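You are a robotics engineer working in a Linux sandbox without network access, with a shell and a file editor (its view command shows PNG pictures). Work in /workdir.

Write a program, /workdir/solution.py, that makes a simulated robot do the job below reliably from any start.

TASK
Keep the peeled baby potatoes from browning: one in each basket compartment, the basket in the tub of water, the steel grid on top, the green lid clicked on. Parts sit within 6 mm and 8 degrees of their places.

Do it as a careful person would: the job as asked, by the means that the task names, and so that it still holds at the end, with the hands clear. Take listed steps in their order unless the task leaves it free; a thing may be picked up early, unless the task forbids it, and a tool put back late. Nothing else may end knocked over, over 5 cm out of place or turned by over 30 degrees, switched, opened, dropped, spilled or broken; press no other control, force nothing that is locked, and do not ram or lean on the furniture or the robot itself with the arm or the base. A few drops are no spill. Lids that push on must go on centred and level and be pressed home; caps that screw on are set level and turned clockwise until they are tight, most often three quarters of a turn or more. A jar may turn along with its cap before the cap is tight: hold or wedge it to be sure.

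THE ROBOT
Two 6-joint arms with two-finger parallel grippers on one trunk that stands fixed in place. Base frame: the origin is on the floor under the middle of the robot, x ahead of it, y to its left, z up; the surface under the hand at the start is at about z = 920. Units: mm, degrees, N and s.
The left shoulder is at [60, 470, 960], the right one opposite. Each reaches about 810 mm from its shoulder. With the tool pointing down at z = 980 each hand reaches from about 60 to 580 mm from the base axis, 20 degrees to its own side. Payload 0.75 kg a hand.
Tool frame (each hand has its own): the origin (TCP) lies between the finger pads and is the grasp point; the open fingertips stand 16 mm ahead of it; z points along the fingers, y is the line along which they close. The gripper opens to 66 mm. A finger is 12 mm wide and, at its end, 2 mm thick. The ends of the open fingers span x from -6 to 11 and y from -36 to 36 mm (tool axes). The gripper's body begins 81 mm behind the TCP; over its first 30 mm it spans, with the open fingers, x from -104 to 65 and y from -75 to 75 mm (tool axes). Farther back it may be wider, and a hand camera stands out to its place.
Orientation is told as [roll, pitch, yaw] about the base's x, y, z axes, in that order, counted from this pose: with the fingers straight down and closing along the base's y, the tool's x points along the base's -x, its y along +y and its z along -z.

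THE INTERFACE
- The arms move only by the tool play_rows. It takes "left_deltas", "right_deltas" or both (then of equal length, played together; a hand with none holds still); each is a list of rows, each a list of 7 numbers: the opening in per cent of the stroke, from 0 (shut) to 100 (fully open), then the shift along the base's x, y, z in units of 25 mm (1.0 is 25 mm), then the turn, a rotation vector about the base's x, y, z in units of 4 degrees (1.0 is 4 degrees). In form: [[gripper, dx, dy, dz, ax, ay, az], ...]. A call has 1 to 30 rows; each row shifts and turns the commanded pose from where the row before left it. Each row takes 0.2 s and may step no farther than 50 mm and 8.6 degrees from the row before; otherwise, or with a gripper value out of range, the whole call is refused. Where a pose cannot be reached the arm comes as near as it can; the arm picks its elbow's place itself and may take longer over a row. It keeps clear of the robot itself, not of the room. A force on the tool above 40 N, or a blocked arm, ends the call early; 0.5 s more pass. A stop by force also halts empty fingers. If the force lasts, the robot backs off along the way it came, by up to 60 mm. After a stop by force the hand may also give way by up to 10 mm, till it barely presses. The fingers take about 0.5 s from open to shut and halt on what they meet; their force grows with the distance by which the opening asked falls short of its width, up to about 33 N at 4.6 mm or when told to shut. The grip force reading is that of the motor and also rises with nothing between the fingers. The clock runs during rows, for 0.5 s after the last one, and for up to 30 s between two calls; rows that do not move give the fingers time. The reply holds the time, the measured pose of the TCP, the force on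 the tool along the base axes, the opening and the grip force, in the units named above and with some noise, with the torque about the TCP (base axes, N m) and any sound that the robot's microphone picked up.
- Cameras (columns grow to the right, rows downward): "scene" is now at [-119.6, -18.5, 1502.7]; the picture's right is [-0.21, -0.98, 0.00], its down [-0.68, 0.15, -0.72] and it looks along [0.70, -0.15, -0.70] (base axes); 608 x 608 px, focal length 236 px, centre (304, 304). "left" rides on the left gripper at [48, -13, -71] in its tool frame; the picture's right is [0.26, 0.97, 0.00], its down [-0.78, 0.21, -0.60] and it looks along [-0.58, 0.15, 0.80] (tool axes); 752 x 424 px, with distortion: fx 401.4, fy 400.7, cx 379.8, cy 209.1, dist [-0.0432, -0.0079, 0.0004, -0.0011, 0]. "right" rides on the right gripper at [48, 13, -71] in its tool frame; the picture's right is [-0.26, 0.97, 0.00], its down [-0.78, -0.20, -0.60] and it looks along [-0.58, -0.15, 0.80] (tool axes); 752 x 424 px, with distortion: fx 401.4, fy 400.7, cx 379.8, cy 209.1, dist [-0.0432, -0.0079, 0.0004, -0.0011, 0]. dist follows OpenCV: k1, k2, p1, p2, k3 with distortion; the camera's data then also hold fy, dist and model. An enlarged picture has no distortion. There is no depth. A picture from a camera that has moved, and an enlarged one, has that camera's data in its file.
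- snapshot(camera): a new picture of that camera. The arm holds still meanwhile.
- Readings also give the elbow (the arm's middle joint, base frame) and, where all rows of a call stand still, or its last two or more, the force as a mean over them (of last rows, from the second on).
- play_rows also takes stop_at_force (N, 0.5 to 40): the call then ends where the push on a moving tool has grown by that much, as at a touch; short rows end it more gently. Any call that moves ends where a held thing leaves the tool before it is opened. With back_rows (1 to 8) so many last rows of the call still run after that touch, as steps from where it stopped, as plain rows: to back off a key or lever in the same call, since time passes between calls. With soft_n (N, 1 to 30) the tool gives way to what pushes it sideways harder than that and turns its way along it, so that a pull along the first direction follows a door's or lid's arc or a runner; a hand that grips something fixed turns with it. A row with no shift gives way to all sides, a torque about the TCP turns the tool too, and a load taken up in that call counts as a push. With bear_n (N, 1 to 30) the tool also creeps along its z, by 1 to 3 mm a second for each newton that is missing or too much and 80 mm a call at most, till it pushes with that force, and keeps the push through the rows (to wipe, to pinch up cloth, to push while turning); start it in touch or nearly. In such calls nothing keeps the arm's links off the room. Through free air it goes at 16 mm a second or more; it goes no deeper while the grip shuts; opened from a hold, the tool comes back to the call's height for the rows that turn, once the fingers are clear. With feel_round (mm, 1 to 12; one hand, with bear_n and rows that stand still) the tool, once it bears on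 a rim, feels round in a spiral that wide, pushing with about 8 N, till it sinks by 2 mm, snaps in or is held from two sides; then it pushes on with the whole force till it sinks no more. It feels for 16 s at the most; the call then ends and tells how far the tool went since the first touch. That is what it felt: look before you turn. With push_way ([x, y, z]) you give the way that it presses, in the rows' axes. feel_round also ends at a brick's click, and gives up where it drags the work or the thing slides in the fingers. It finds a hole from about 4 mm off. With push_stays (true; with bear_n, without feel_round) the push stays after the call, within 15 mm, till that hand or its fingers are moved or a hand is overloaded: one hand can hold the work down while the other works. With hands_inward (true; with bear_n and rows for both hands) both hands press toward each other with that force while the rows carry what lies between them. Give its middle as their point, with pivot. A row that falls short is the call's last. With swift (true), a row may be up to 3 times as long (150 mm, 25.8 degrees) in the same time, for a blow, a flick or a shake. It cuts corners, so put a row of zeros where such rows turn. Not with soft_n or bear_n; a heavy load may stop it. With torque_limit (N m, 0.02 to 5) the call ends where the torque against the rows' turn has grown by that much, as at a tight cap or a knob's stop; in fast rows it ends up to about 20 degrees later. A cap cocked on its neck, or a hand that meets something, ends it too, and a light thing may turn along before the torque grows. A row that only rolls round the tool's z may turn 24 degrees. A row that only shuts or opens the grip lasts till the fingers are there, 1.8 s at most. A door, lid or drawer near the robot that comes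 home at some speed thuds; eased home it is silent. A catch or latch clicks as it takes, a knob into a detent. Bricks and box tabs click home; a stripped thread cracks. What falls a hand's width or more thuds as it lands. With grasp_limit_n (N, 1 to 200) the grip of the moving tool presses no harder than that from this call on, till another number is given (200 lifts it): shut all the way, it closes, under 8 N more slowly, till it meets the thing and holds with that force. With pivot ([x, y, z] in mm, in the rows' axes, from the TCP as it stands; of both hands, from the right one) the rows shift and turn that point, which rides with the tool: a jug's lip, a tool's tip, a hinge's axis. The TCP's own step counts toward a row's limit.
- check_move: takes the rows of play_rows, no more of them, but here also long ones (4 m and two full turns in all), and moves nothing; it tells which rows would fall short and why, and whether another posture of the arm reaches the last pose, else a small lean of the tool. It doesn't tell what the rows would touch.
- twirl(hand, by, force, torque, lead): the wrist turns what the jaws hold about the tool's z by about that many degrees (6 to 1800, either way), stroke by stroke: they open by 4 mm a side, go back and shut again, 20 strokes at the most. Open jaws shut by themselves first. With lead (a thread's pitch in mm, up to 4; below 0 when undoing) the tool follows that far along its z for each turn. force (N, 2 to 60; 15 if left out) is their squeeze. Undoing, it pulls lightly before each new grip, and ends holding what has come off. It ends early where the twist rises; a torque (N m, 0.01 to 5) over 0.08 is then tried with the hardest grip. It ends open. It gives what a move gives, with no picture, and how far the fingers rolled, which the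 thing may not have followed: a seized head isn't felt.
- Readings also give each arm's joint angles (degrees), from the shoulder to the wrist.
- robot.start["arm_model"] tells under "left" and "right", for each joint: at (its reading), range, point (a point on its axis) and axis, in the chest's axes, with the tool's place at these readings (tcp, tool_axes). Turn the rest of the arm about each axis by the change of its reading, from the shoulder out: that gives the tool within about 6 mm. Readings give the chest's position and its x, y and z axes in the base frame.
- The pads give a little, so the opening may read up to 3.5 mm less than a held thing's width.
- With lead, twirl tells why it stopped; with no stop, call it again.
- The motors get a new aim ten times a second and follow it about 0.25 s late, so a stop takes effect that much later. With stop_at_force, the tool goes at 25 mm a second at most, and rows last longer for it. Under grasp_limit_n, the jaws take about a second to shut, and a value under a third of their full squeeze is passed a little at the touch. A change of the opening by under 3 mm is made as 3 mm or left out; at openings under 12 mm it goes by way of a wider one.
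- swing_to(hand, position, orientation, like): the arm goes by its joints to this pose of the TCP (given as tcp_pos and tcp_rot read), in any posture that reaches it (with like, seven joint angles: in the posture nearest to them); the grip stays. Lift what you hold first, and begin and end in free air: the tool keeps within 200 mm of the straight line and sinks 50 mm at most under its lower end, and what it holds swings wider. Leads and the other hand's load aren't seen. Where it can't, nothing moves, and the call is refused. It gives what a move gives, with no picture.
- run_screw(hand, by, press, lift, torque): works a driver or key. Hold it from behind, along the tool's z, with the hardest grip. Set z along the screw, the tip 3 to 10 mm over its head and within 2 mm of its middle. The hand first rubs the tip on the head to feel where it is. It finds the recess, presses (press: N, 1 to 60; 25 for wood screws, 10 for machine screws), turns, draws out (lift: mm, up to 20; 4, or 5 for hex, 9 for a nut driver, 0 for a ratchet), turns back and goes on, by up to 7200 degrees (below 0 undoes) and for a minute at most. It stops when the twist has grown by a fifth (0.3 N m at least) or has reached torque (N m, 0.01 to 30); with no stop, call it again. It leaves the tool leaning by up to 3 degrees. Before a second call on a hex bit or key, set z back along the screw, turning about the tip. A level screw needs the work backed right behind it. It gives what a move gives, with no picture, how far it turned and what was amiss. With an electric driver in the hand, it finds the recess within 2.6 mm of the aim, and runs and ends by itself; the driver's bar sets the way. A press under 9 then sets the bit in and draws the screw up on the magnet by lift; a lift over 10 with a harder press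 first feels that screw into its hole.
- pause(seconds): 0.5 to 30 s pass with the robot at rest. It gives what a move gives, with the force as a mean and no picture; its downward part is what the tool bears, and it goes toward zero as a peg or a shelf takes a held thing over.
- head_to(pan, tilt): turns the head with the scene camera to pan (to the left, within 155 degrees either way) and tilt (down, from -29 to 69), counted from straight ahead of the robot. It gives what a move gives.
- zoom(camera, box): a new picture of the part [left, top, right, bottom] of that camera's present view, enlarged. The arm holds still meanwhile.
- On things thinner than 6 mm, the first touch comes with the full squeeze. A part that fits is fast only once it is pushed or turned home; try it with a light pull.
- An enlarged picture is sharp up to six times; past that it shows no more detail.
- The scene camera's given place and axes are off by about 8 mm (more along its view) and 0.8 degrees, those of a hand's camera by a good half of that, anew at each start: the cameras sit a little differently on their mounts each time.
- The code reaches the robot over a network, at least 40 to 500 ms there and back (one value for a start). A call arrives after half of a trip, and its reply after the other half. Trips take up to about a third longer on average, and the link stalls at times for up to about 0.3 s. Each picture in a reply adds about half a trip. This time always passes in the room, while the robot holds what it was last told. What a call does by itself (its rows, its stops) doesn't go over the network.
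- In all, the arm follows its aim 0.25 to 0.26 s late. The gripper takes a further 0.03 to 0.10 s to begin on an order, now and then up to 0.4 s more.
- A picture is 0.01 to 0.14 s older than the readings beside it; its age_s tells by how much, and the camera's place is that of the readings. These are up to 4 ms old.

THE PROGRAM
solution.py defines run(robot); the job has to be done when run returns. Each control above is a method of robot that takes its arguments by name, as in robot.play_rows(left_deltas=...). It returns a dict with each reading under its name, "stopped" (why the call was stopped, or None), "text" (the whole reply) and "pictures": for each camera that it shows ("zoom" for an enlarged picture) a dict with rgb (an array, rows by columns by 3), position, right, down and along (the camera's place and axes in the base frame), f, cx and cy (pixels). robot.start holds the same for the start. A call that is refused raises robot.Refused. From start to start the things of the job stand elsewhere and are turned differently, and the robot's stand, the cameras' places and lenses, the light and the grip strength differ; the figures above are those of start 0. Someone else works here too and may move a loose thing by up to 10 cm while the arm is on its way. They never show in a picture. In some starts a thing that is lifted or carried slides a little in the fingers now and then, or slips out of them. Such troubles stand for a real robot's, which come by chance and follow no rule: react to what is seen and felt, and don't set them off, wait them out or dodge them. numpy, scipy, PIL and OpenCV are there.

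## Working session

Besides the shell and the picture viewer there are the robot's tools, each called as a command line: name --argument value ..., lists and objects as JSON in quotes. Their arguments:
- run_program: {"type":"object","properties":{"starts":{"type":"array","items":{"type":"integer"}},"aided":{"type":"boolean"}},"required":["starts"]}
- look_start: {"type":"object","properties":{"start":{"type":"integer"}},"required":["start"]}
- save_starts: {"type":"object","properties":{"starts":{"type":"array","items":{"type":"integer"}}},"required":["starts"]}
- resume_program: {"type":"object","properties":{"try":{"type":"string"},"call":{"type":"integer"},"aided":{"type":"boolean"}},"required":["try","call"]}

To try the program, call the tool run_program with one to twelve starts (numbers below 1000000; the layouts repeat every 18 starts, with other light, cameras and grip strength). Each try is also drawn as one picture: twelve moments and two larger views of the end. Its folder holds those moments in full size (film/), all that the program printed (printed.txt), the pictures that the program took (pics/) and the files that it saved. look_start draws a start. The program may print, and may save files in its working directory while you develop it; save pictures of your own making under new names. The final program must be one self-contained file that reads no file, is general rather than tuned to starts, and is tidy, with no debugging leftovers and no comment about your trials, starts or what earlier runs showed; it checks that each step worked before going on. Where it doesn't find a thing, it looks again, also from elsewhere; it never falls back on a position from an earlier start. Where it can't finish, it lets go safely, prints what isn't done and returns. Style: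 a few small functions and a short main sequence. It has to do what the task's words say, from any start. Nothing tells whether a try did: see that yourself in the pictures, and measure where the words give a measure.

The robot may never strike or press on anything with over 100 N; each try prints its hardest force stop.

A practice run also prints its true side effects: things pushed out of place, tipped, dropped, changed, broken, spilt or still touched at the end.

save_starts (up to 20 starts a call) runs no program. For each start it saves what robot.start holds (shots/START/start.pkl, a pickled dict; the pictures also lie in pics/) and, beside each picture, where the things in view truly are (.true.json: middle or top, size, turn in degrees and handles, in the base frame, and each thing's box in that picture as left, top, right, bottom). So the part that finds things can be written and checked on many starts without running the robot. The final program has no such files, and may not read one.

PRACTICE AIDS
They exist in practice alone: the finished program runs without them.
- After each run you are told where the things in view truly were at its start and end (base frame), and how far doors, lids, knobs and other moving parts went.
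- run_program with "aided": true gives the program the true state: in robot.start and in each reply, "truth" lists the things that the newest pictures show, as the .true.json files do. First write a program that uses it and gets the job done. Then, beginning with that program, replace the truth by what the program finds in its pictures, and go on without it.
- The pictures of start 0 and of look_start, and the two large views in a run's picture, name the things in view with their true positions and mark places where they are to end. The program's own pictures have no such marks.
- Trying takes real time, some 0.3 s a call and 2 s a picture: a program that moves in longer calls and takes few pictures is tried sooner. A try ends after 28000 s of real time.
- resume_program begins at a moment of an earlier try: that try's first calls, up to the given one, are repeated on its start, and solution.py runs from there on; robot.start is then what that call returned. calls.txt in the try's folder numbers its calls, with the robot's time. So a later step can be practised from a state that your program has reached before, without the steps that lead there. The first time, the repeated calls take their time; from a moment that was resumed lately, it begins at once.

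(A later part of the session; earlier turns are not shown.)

View /workdir/tmp/m0.png

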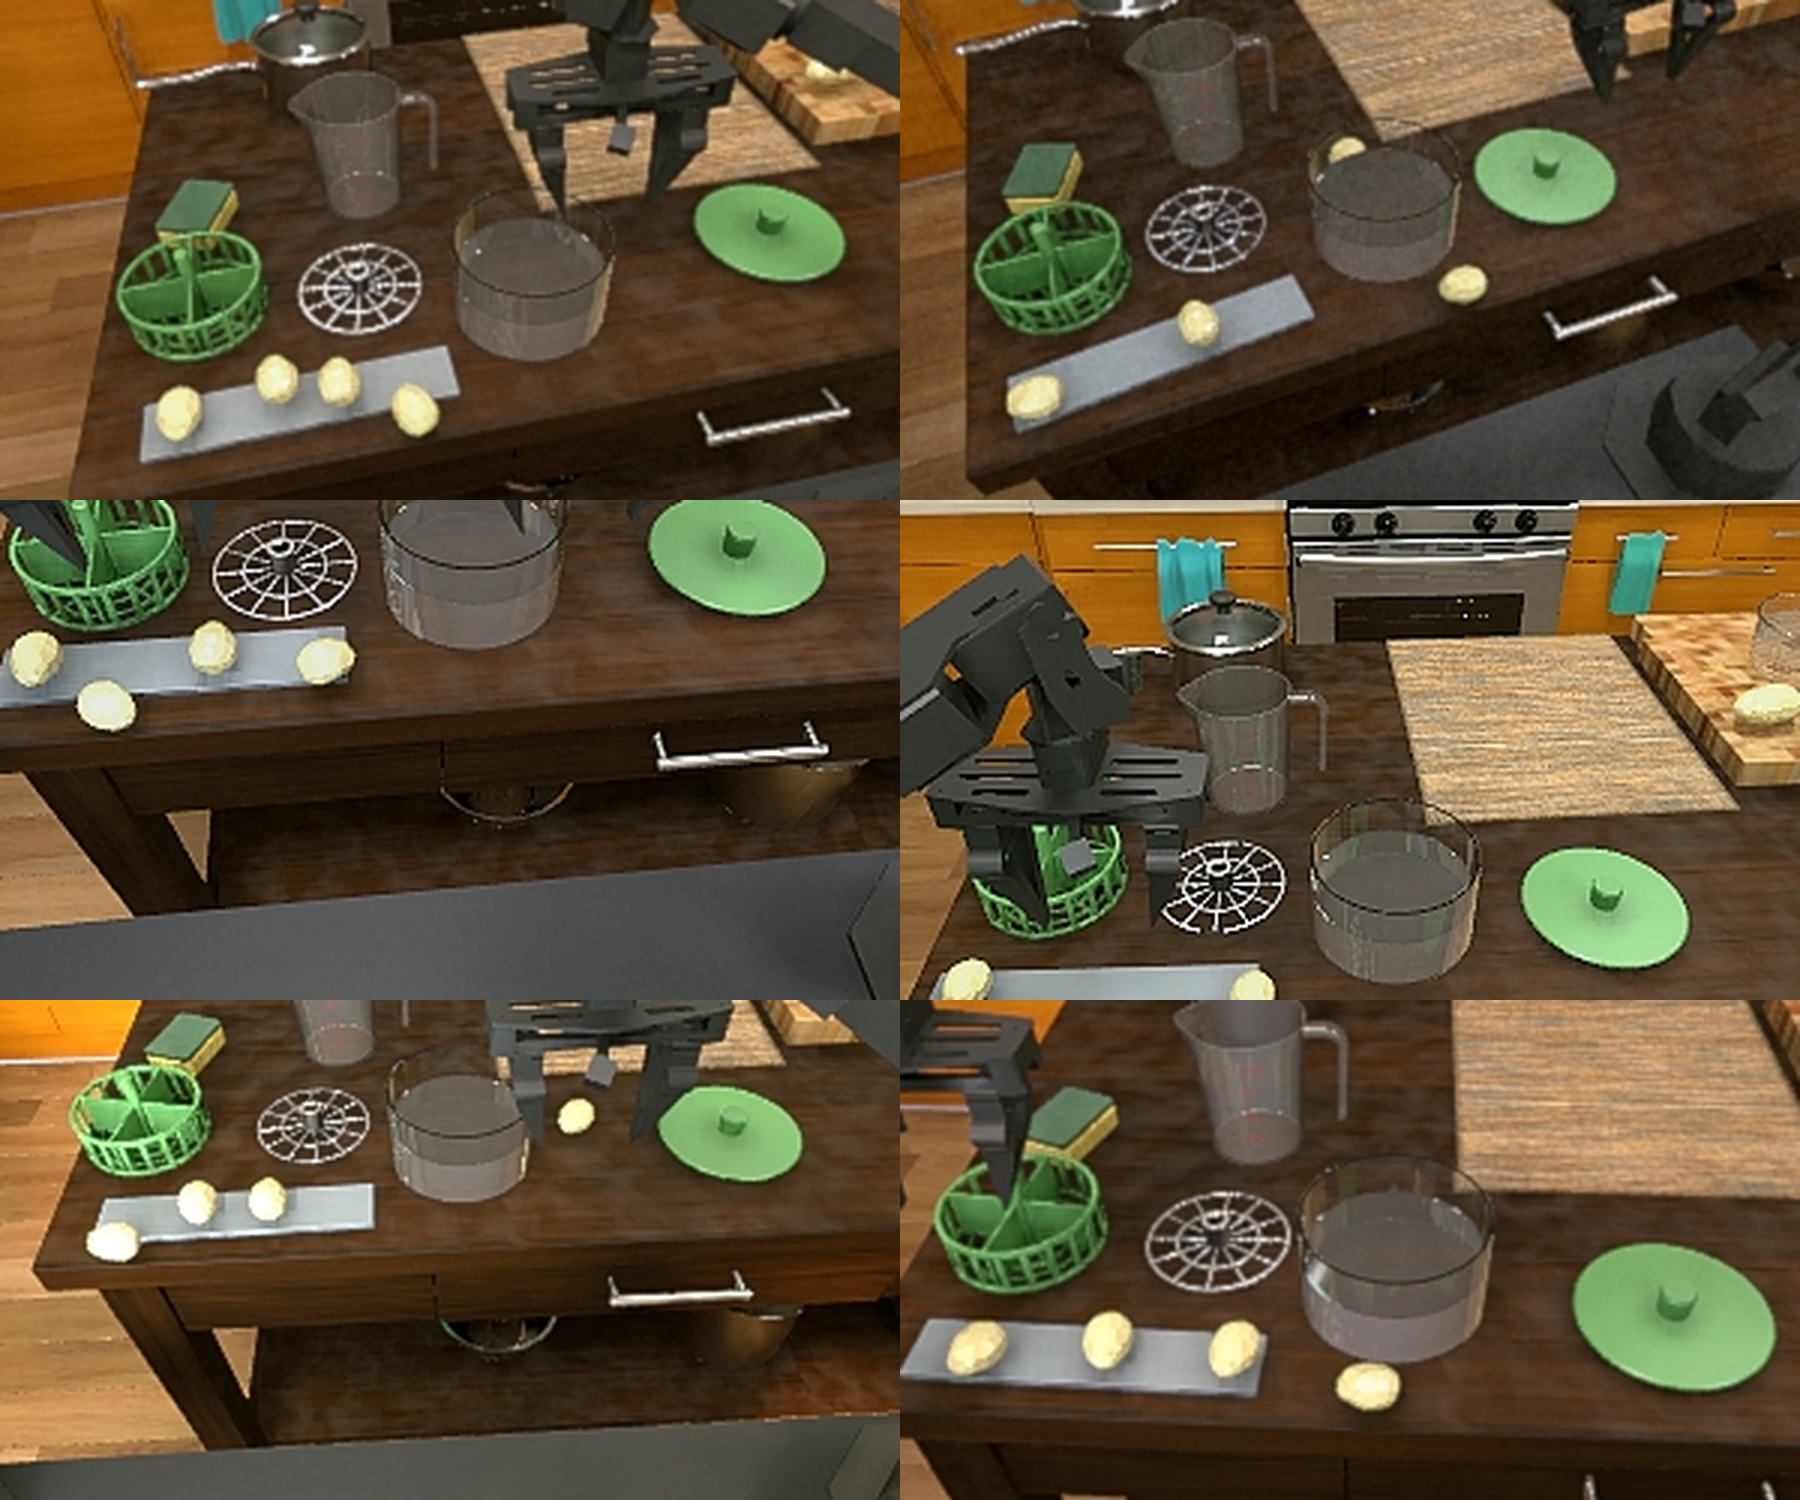

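View /workdir/tmp/m1.png

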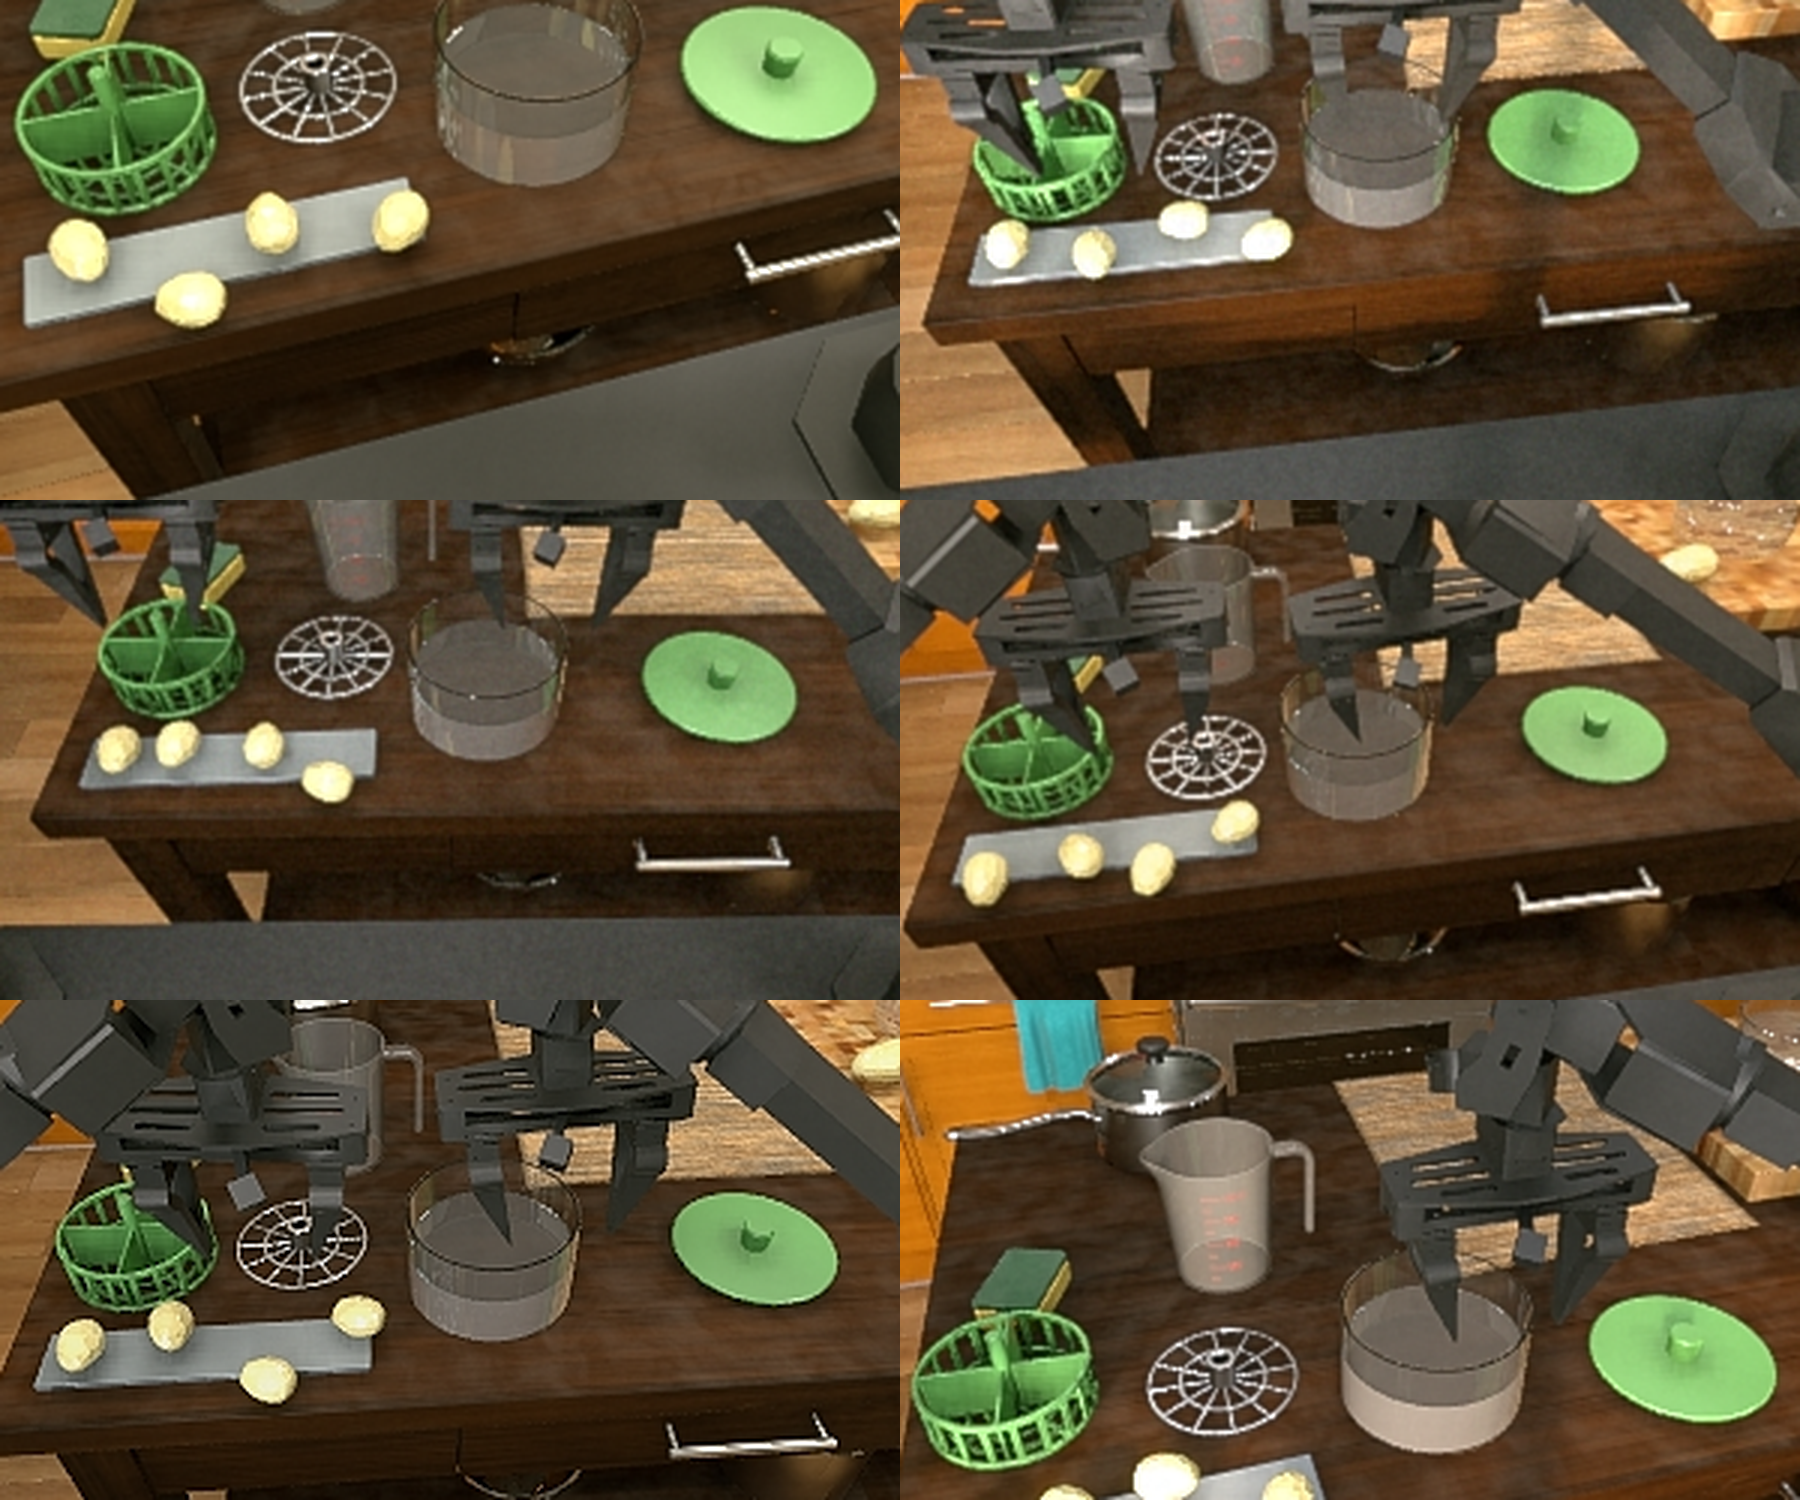

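View /workdir/tmp/m2.png

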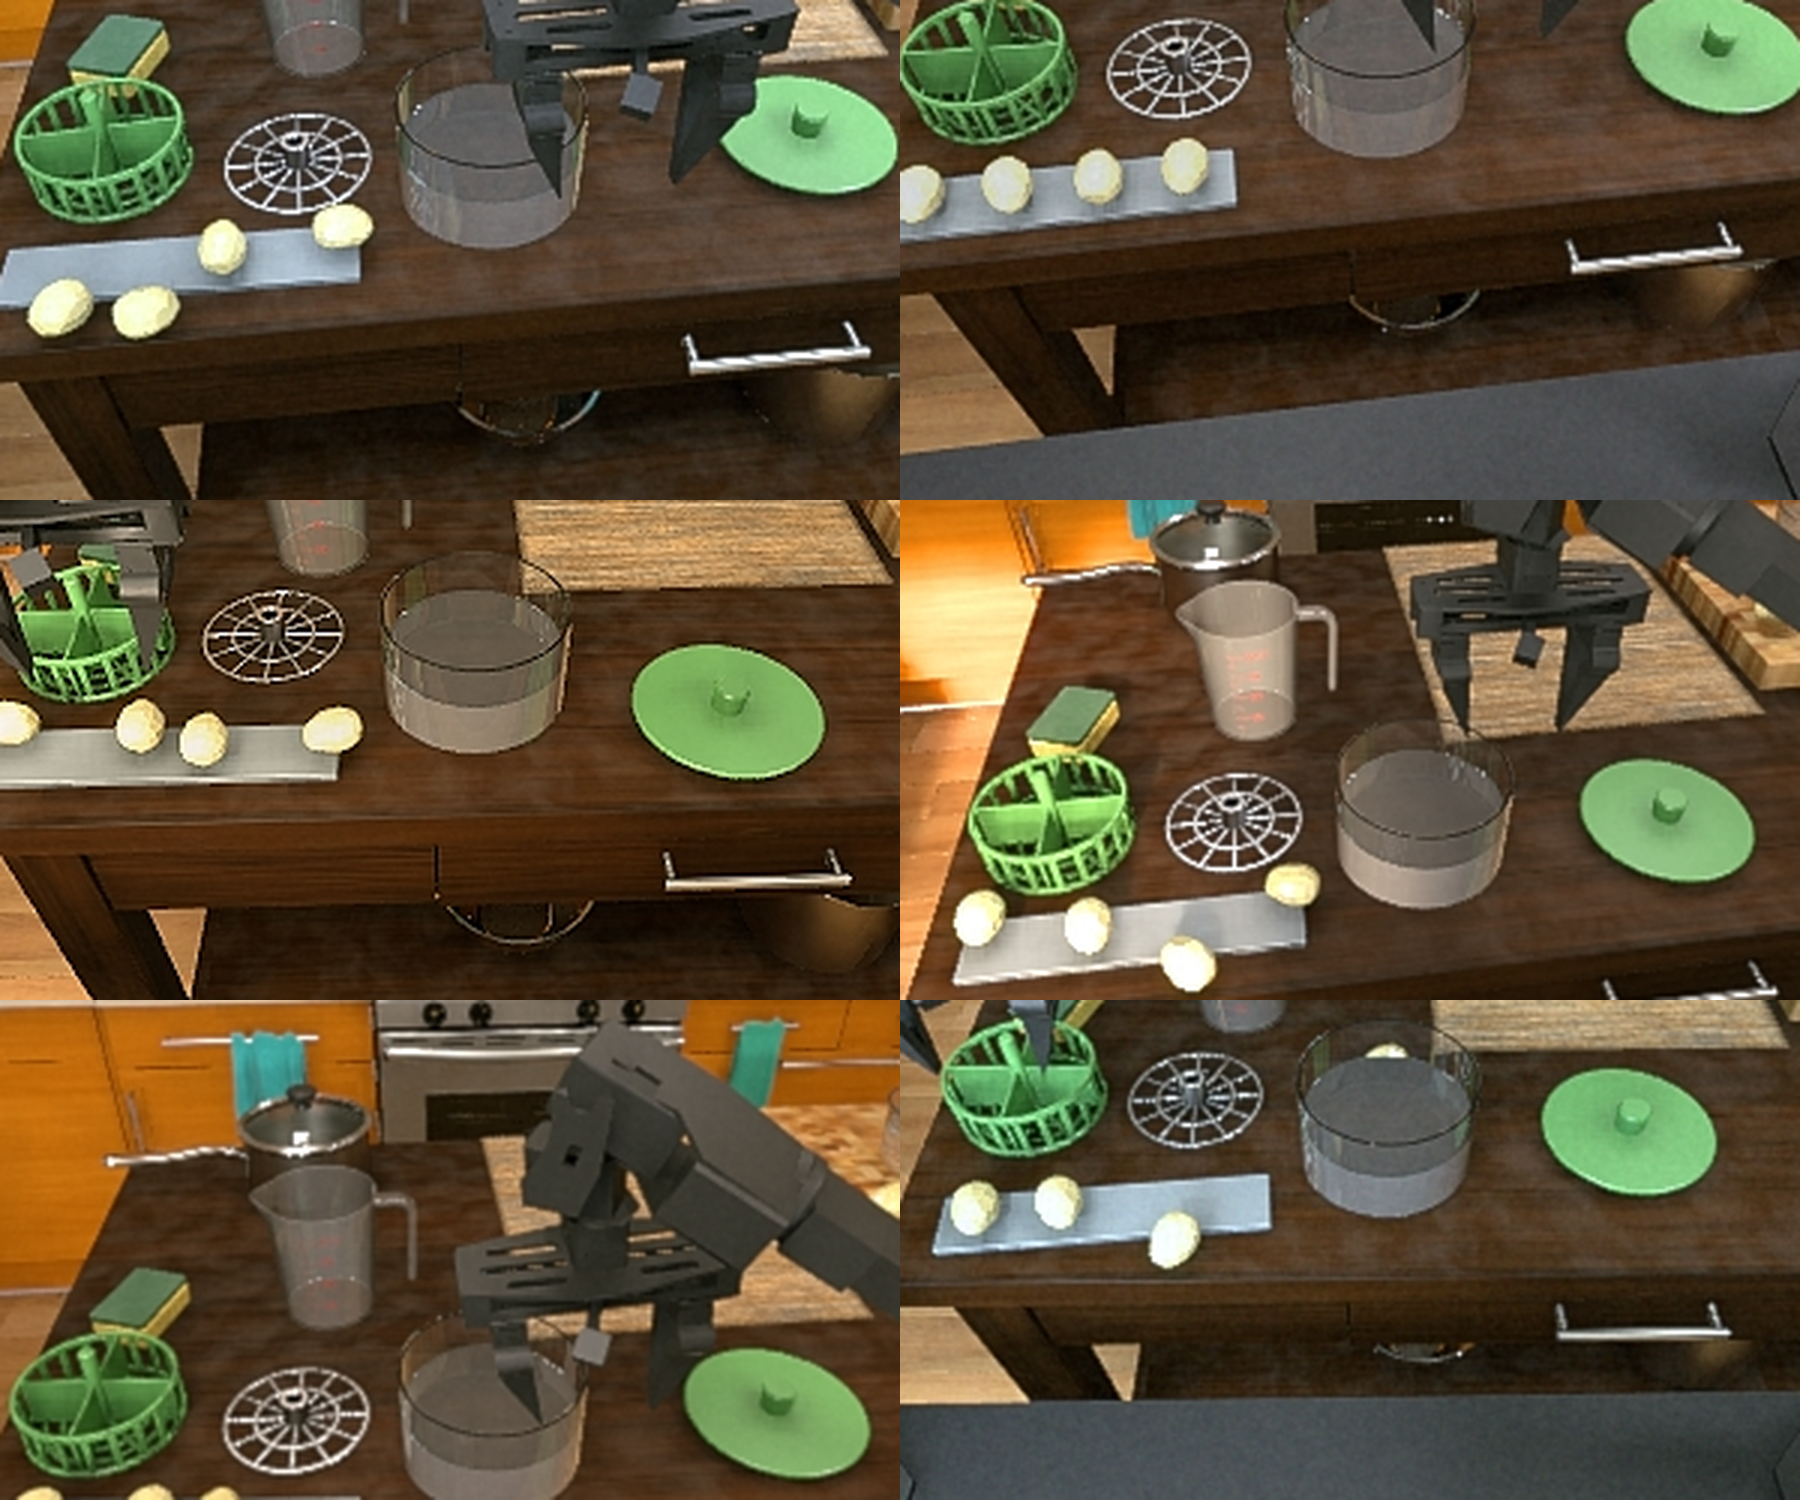

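```bash
cd /workdir; cat > lib0.py <<'EOF'
import numpy as np, pickle, os
from scipy.spatial.transform import Rotation as Rot
R0=np.diag([-1.,1,-1])
def rot_of(rpy): return Rot.from_euler('xyz',rpy,degrees=True).as_matrix()@R0
def rpy_of(R): return Rot.from_matrix(R@R0).as_euler('xyz',degrees=True)
def tool(az,lean,roll=0):
    return Rot.from_euler('ZYZ',[az,-lean,roll],degrees=True).as_matrix()@R0
class Bot:
    def __init__(s,robot):
        s.r=robot; s.last=robot.start; s.grip={'left':100,'right':100}; s.log=[]
    def pose(s,h): return np.array(s.last[h+'_tcp_pos'],float),rot_of(s.last[h+'_tcp_rot'])
    def note(s,r,tag=''):
        s.last={**s.last,**r}; s.log.append((tag,r)); return r
    def go(s,h,p,R=None,grip=None,step=30,**k):
        p0,Ra=s.pose(h)
        if R is None:R=Ra
        if grip is not None: s.grip[h]=grip
        d=np.array(p)-p0; w=Rot.from_matrix(R@Ra.T).as_rotvec(degrees=True)
        n=int(max(1,np.ceil(np.linalg.norm(d)/step),np.ceil(np.linalg.norm(w)/7)))
        rows=[[s.grip[h],*(d/25/n),*(w/4/n)]]*n
        while rows:
            r=s.note(s.r.play_rows(**{h+'_deltas':[list(map(float,x)) for x in rows[:30]]},**k),'go'); rows=rows[30:]
        p1,R1=s.pose(h)
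        print('go',h,np.round(p,1),np.round(rpy_of(R),1),'err',np.round(p1-p,1),np.round(Rot.from_matrix(R1@R.T).as_rotvec(degrees=True),1),'F',r[h+'_wrist_force'],'w',r[h+'_width'],r['stopped'],r[h+'_joint angles'])
        return r
    def zoom(s,c,box): return s.note(s.r.zoom(camera=c,box=[float(b) for b in box]),'zoom')
    def snap(s,c): return s.note(s.r.snapshot(camera=c),'snap')
    def zoom_at(s,cam,p,half):
        d=np.array(p)-cam['position']; z=d@cam['along']
        u=cam['cx']+cam['f']*(d@cam['right'])/z; v=cam['cy']+cam['f']*(d@cam['down'])/z; h=half*cam['f']/z
        return s.zoom('scene',[u-h,v-h,u+h,v+h])
    def save(s): pickle.dump(s.log,open('log.pkl','wb'))
EOF
cat lib0.py > solution.py; cat >> solution.py <<'EOF'
def run(robot):
    b=Bot(robot)
    print(os.getcwd(), robot.start.keys())
    T={t['name']:t for t in robot.start['truth']['things']} if isinstance(robot.start['truth'],dict) else {t['name']:t for t in robot.start['truth']}
    cam=robot.start['pictures']['scene']
    r=b.go('right',[250,-420,1160],tool(0,0)); print(r['text'], r['pictures'].keys())
    r=b.go('right',[250,-420,1160],tool(0,0))
    for n in ['soaking basket','steel sinker grid','glass soaking tub','soaking tub lid']:
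        r=b.zoom_at(cam,T[n]['centre'],110)
    print(r['text'],{k:v for k,v in r['pictures']['zoom'].items() if k!='rgb'},r['pictures']['zoom']['rgb'].shape)
    b.zoom_at(cam,[320,50,945],110)
    B=np.array(T['soaking basket']['centre']); G=np.array(T['steel sinker grid']['centre'])
    b.go('left',[B[0]-60,B[1]+50,1090],tool(-37,10)); b.snap('left')
    b.go('left',[B[0]-10,B[1]+8,1040],tool(-37,10)); b.snap('left')
    b.zoom_at(cam,[B[0],B[1],1100],200)
    b.go('left',[B[0]-10,B[1]+8,1100],tool(-37,10))
    b.go('left',[G[0]-60,G[1]+70,1070],tool(-50,20)); b.snap('left')
    b.go('left',[G[0]-10,G[1]+12,1010],tool(-50,30)); b.snap('left')
    b.zoom_at(cam,[G[0]-30,G[1]+50,1070],200)
    b.go('left',[G[0]-60,G[1]+70,1150],tool(-50,20))
    b.go('left',[300,150,1200],tool(-90,0)); 
    b.zoom_at(cam,[300,150,1280],160)
    b.go('left',[300,150,1200],tool(-90,45)); 
    b.zoom_at(cam,[300,200,1260],190)
    b.save()
EOF
```

```text
(no output)
```

run_program --starts '[0]' --aided true

```text
start 0: the program ran to its end; ended at 20 s after 23 calls; force stops 0; side effects: none; picture: runs/003_start0/film.png
truly, at the start (base frame, mm): soaking basket middle [471.0, 162.0, 963.0], turned -87.0 degrees; baby potato middle [316.0, 170.0, 945.0], turned -4.0 degrees; baby potato middle [337.0, 79.0, 945.0], turned -173.0 degrees; baby potato middle [321.0, 20.0, 945.0], turned -178.0 degrees; baby potato middle [277.0, -45.0, 940.0], turned -156.0 degrees; steel sinker grid middle [464.0, -13.0, 934.0], turned -99.0 degrees; soaking tub lid middle [442.0, -502.0, 938.0], turned 83.0 degrees; glass soaking tub middle [395.0, -190.0, 970.0], turned -90.0 degrees; narrow prep board middle [319.0, 58.0, 924.0], turned -88.0 degrees; measuring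 jug middle [630.0, -50.0, 992.0], turned -90.0 degrees
truly, at the end (base frame, mm): soaking basket middle [471.0, 162.0, 963.0], turned -87.0 degrees; baby potato middle [316.0, 170.0, 945.0], turned -4.0 degrees; baby potato middle [337.0, 79.0, 945.0], turned -173.0 degrees; baby potato middle [321.0, 20.0, 945.0], turned -178.0 degrees; baby potato middle [277.0, -45.0, 940.0], turned -156.0 degrees; steel sinker grid middle [464.0, -13.0, 934.0], turned -99.0 degrees; soaking tub lid middle [442.0, -502.0, 938.0], turned 83.0 degrees; narrow prep board middle [319.0, 58.0, 924.0], turned -88.0 degrees; glass soaking tub middle [395.0, -190.0, 970.0], turned -90.0 degrees; sponge middle [620.0, 170.0, 936.0]; cloth drawer middle [459.0, -450.0, 781.0], slid to 0.0 (shut 0.0, open 350.0); measuring jug middle [630.0, -50.0, 992.0], turned -90.0 degrees
truly, parts that move: cloth drawer slides from 0 (shut) to 350 (open) mm: 0 at the start, 0 to 0 on the way, 0 at the end
0.0, 95.7, 0.3, 110.9, 14.8]
clock: 2.2
left_tcp_pos: [300.9, 469.6, 1157.1]
left_tcp_rot: [0.1, 0.6, 0.0]
left_wrist_force: [-0.8, 0.2, -0.2]
left_ft_torque: [0.03, -0.08, 0.03]
left_width: 65.9
left_gripper_force: 0.1
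left_joint angles: [0.1, -19.1, 0.0, 90.9, -0.1, 108.9, 0.1]
left_elbow: [18.2, 470.0, 1263.2]
right_tcp_pos: [251.6, -419.2, 1162.8]
right_tcp_rot: [0.4, -0.1, -0.2]
right_wrist_force: [2.4, 0.7, 1.9]
right_ft_torque: [0.03, -0.18, -0.04]
right_width: 65.9
right_gripper_force: 0.1
right_joint angles: [14.5, -26.8, 0.0, 95.7, 0.3, 110.9, 14.8]
right_elbow: [-20.0, -491.0, 1255.1]
right joints allow a turn about the tool's z of: [160.0, -190.0]
chest position: [0.1, 0.0, 959.9]
chest axes: [[1.0, 0.0, 0.0], [0.0, 1.0, 0.0], [0.0, 0.0, 1.0]]
head pan, tilt: [-12.0, 44.3] dict_keys([])
go right [ 250 -420 1160] [0. 0. 0.] err [-1.3 -0.6 -0.5] [0.2 0.4 0.2] F [2.2, 0.6, 2.8] w 65.9 None [14.4, -27.3, 0.0, 96.7, 0.3, 110.9, 14.2]
10.08 times; it has an f, cx and cy of its own {'position': array([-119.6,  -18.5, 1502.7]), 'right': array([-0.2075, -0.9782,  0.    ]), 'down': array([-0.6837,  0.145 , -0.7153]), 'along': array([ 0.6997, -0.1484, -0.6989]), 'f': 2375.3, 'cx': -680.6, 'cy': 442.6, 'age_s': 0.017} (608, 608, 3)
go left [ 411.  212. 1090.] [  0. -10. -37.] err [-3.8  1.9 -4.5] [0.3 0.5 0.4] F [-4.5, 2.4, -2.7] w 65.9 None [36.4, 8.1, 0.0, 75.5, 0.1, 87.1, -0.3]
go left [ 461.  170. 1040.] [  0. -10. -37.] err [-0.3  1.7 -0.3] [0.2 0.3 0.1] F [-5.0, 3.8, -2.2] w 65.9 None [36.6, 21.9, 0.0, 64.1, 0.1, 84.4, -0.3]
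go left [ 461.  170. 1100.] [  0. -10. -37.] err [ 2.6 -3.   0.4] [-0.3 -0.4 -0.3] F [-6.2, 4.1, -4.4] w 65.9 None [36.9, 25.4, 0.0, 46.8, 0.1, 97.3, -0.4]
go left [ 404.   57. 1070.] [  0. -20. -50.] err [ 0.4 -2.3 -8.9] [ 0.7  0.4 -0.2] F [5.0, -5.5, 2.9] w 65.9 None [50.4, 24.0, 0.0, 58.3, -0.2, 78.5, 0.2]
go left [ 4.54e+02 -1.00e+00  1.01e+03] [  0. -30. -50.] err [-3.5  3.3  4.6] [-0.2 -0.3  0.1] F [-2.2, 3.2, 0.2] w 65.9 None [50.2, 31.9, 0.0, 57.4, -0.3, 60.5, 0.3]
go left [ 404.   57. 1150.] [  0. -20. -50.] err [ 4.1 -2.2  3.1] [-0.5 -0.3  0.2] F [-2.1, 3.1, -0.8] w 65.9 None [50.0, 38.4, 0.0, 14.2, 0.0, 106.8, 0.1]
go left [ 300  150 1200] [  0.   0. -90.] err [ 12.4 -11.5  -7.8] [-1.4  0.2  3.1] F [5.9, -7.1, 5.6] w 65.9 None [52.3, 23.1, 0.0, 30.2, 1.2, 125.7, -34.0]
go left [ 300  150 1200] [ -0. -45. -90.] err [-2.2  3.   2.8] [0.3 0.1 0.4] F [3.7, -2.2, 4.4] w 65.9 None [36.7, -10.1, 0.0, 84.9, 35.1, 77.2, -52.1]
```

```bash
cd /workdir; ls runs/003_start0 runs/003_start0/pics; head -c 1500 runs/003_start0/printed.txt; cat runs/003_start0/calls.txt | cut -c1-200
```

```text
runs/003_start0:
calls.txt
film
film.png
log.pkl
pics
printed.txt
solution.py

runs/003_start0/pics:
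000_left.json
000_left.png
000_right.json
000_right.png
000_scene.json
000_scene.png
003_zoom.json
003_zoom.png
004_zoom.json
004_zoom.png
005_zoom.json
005_zoom.png
006_zoom.json
006_zoom.png
007_zoom.json
007_zoom.png
010_left.json
010_left.png
012_left.json
012_left.png
013_zoom.json
013_zoom.png
016_left.json
016_left.png
019_left.json
019_left.png
020_zoom.json
020_zoom.png
023_zoom.json
023_zoom.png
026_zoom.json
026_zoom.png
/workdir/runs/003_start0 dict_keys(['stopped', 'text', 'clock', 'left_tcp_pos', 'left_tcp_rot', 'left_wrist_force', 'left_ft_torque', 'left_width', 'left_gripper_force', 'left_joint angles', 'left_elbow', 'right_tcp_pos', 'right_tcp_rot', 'right_wrist_force', 'right_ft_torque', 'right_width', 'right_gripper_force', 'right_joint angles', 'right_elbow', 'chest position', 'chest axes', 'head pan, tilt', 'truth', 'pictures', 'arm_model'])
go right [ 250 -420 1160] [0. 0. 0.] err [1.6 0.8 2.8] [ 0.4 -0.1 -0.2] F [2.4, 0.7, 1.9] w 65.9 None [14.5, -26.8, 0.0, 95.7, 0.3, 110.9, 14.8]
clock: 2.2
left_tcp_pos: [300.9, 469.6, 1157.1]
left_tcp_rot: [0.1, 0.6, 0.0]
left_wrist_force: [-0.8, 0.2, -0.2]
left_ft_torque: [0.03, -0.08, 0.03]
left_width: 65.9
left_gripper_force: 0.1
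left_joint angles: [0.1, -19.1, 0.0, 90.9, -0.1, 108.9, 0.1]
left_elbow: [18.2, 470.0, 1263.2]
right_tcp_pos: [251.6, -419.2, 1162.8]
right_tcp_rot: [0.4, -0.1, -0.2]
right_wrist_force: [2.4, 0.7, 1.9]
right_ft_torque: [0.03, -0.18, -0.04]
right_width: 65.9
right_gripper_force: 0.1
right_joint angles: [14.5, -26.8, 0.0, 95.7, 0.3, 110.9, 14.8]
right_elbow: [-20.0, -491.0, 1255.1]
right joints allow a turn about the tool's z of: [160.0, -190.0]
chest position: [0.1, 0.0, 959.9]
chest axes: [[1.0, 0.0, 0.0], [0.0, 1.0, 0.0], [0.0, 0.0, 1.0]]
head pan, tilt: [-12.0, 44.3] dict_keys([])
go right [ 250 -420 1160] [0. 0. 0.] err [-1.3 -0.6 -0.5] [0.2 0.4 0.2] F [2.2, 0.6, 2.8] w 65.9 None [14.4, -27.3, 0.0, 96.7, 0.3, 1101 2.2 s play_rows
2 3.0 s play_rows
3 3.1 s zoom
4 3.3 s zoom
5 3.5 s zoom
6 3.6 s zoom
7 3.8 s zoom
8 6.5 s play_rows
9 6.6 s snapshot
10 7.8 s play_rows
11 7.9 s snapshot
12 8.2 s zoom
13 9.6 s play_rows
14 11.2 s play_rows
15 11.3 s snapshot
16 12.9 s play_rows
17 13.1 s snapshot
18 13.2 s zoom
19 15.2 s play_rows
20 17.3 s play_rows
21 17.4 s zoom
22 19.4 s play_rows
23 19.5 s zoom
```

View /workdir/runs/003_start0/film.png

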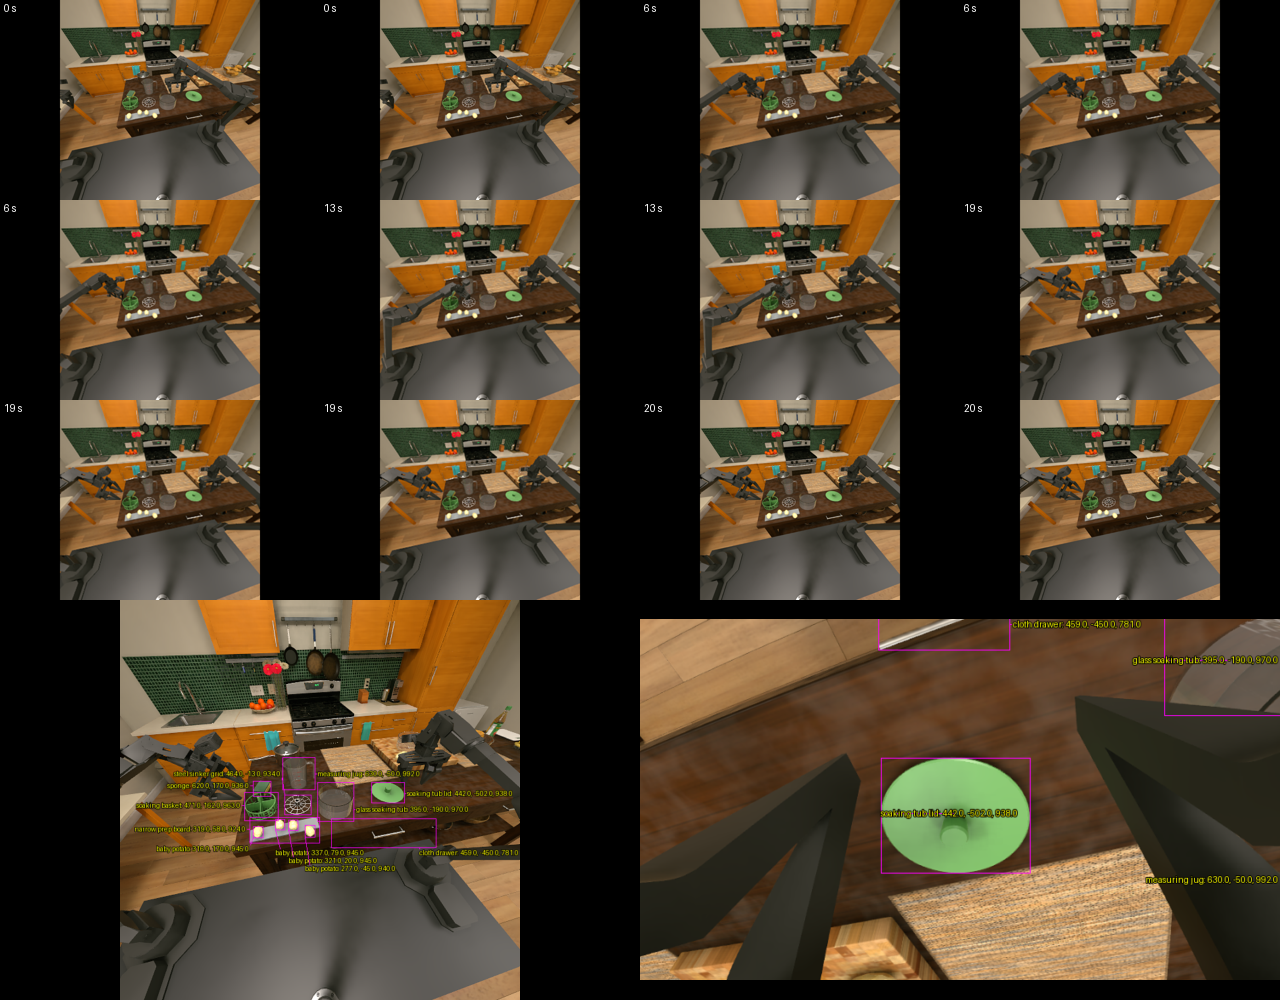

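```bash
cd /workdir; cat > mont.py <<'EOF'
import sys
from PIL import Image, ImageDraw
def mont(files,out,cols=3,w=None):
    ims=[Image.open(f).convert('RGB') for f in files]
    if w: ims=[i.resize((w,int(i.height*w/i.width)),Image.LANCZOS) for i in ims]
    W=max(i.width for i in ims);H=max(i.height for i in ims)
    M=Image.new('RGB',(W*cols,H*((len(ims)+cols-1)//cols)))
    for k,(i,f) in enumerate(zip(ims,files)):
        ImageDraw.Draw(i).text((3,3),'/'.join(f.split('/')[-3:])[-40:],fill=(255,255,0))
        M.paste(i,((k%cols)*W,(k//cols)*H))
    M.save(out)
if __name__=='__main__':
    mont(sys.argv[4:],sys.argv[1],int(sys.argv[2]),int(sys.argv[3]) or None)
EOF
P=runs/003_start0/pics; python3 mont.py tmp/a.png 3 0 $P/*zoom.png; python3 mont.py tmp/b.png 2 0 $P/01*left.png
```

```text
(no output)
```

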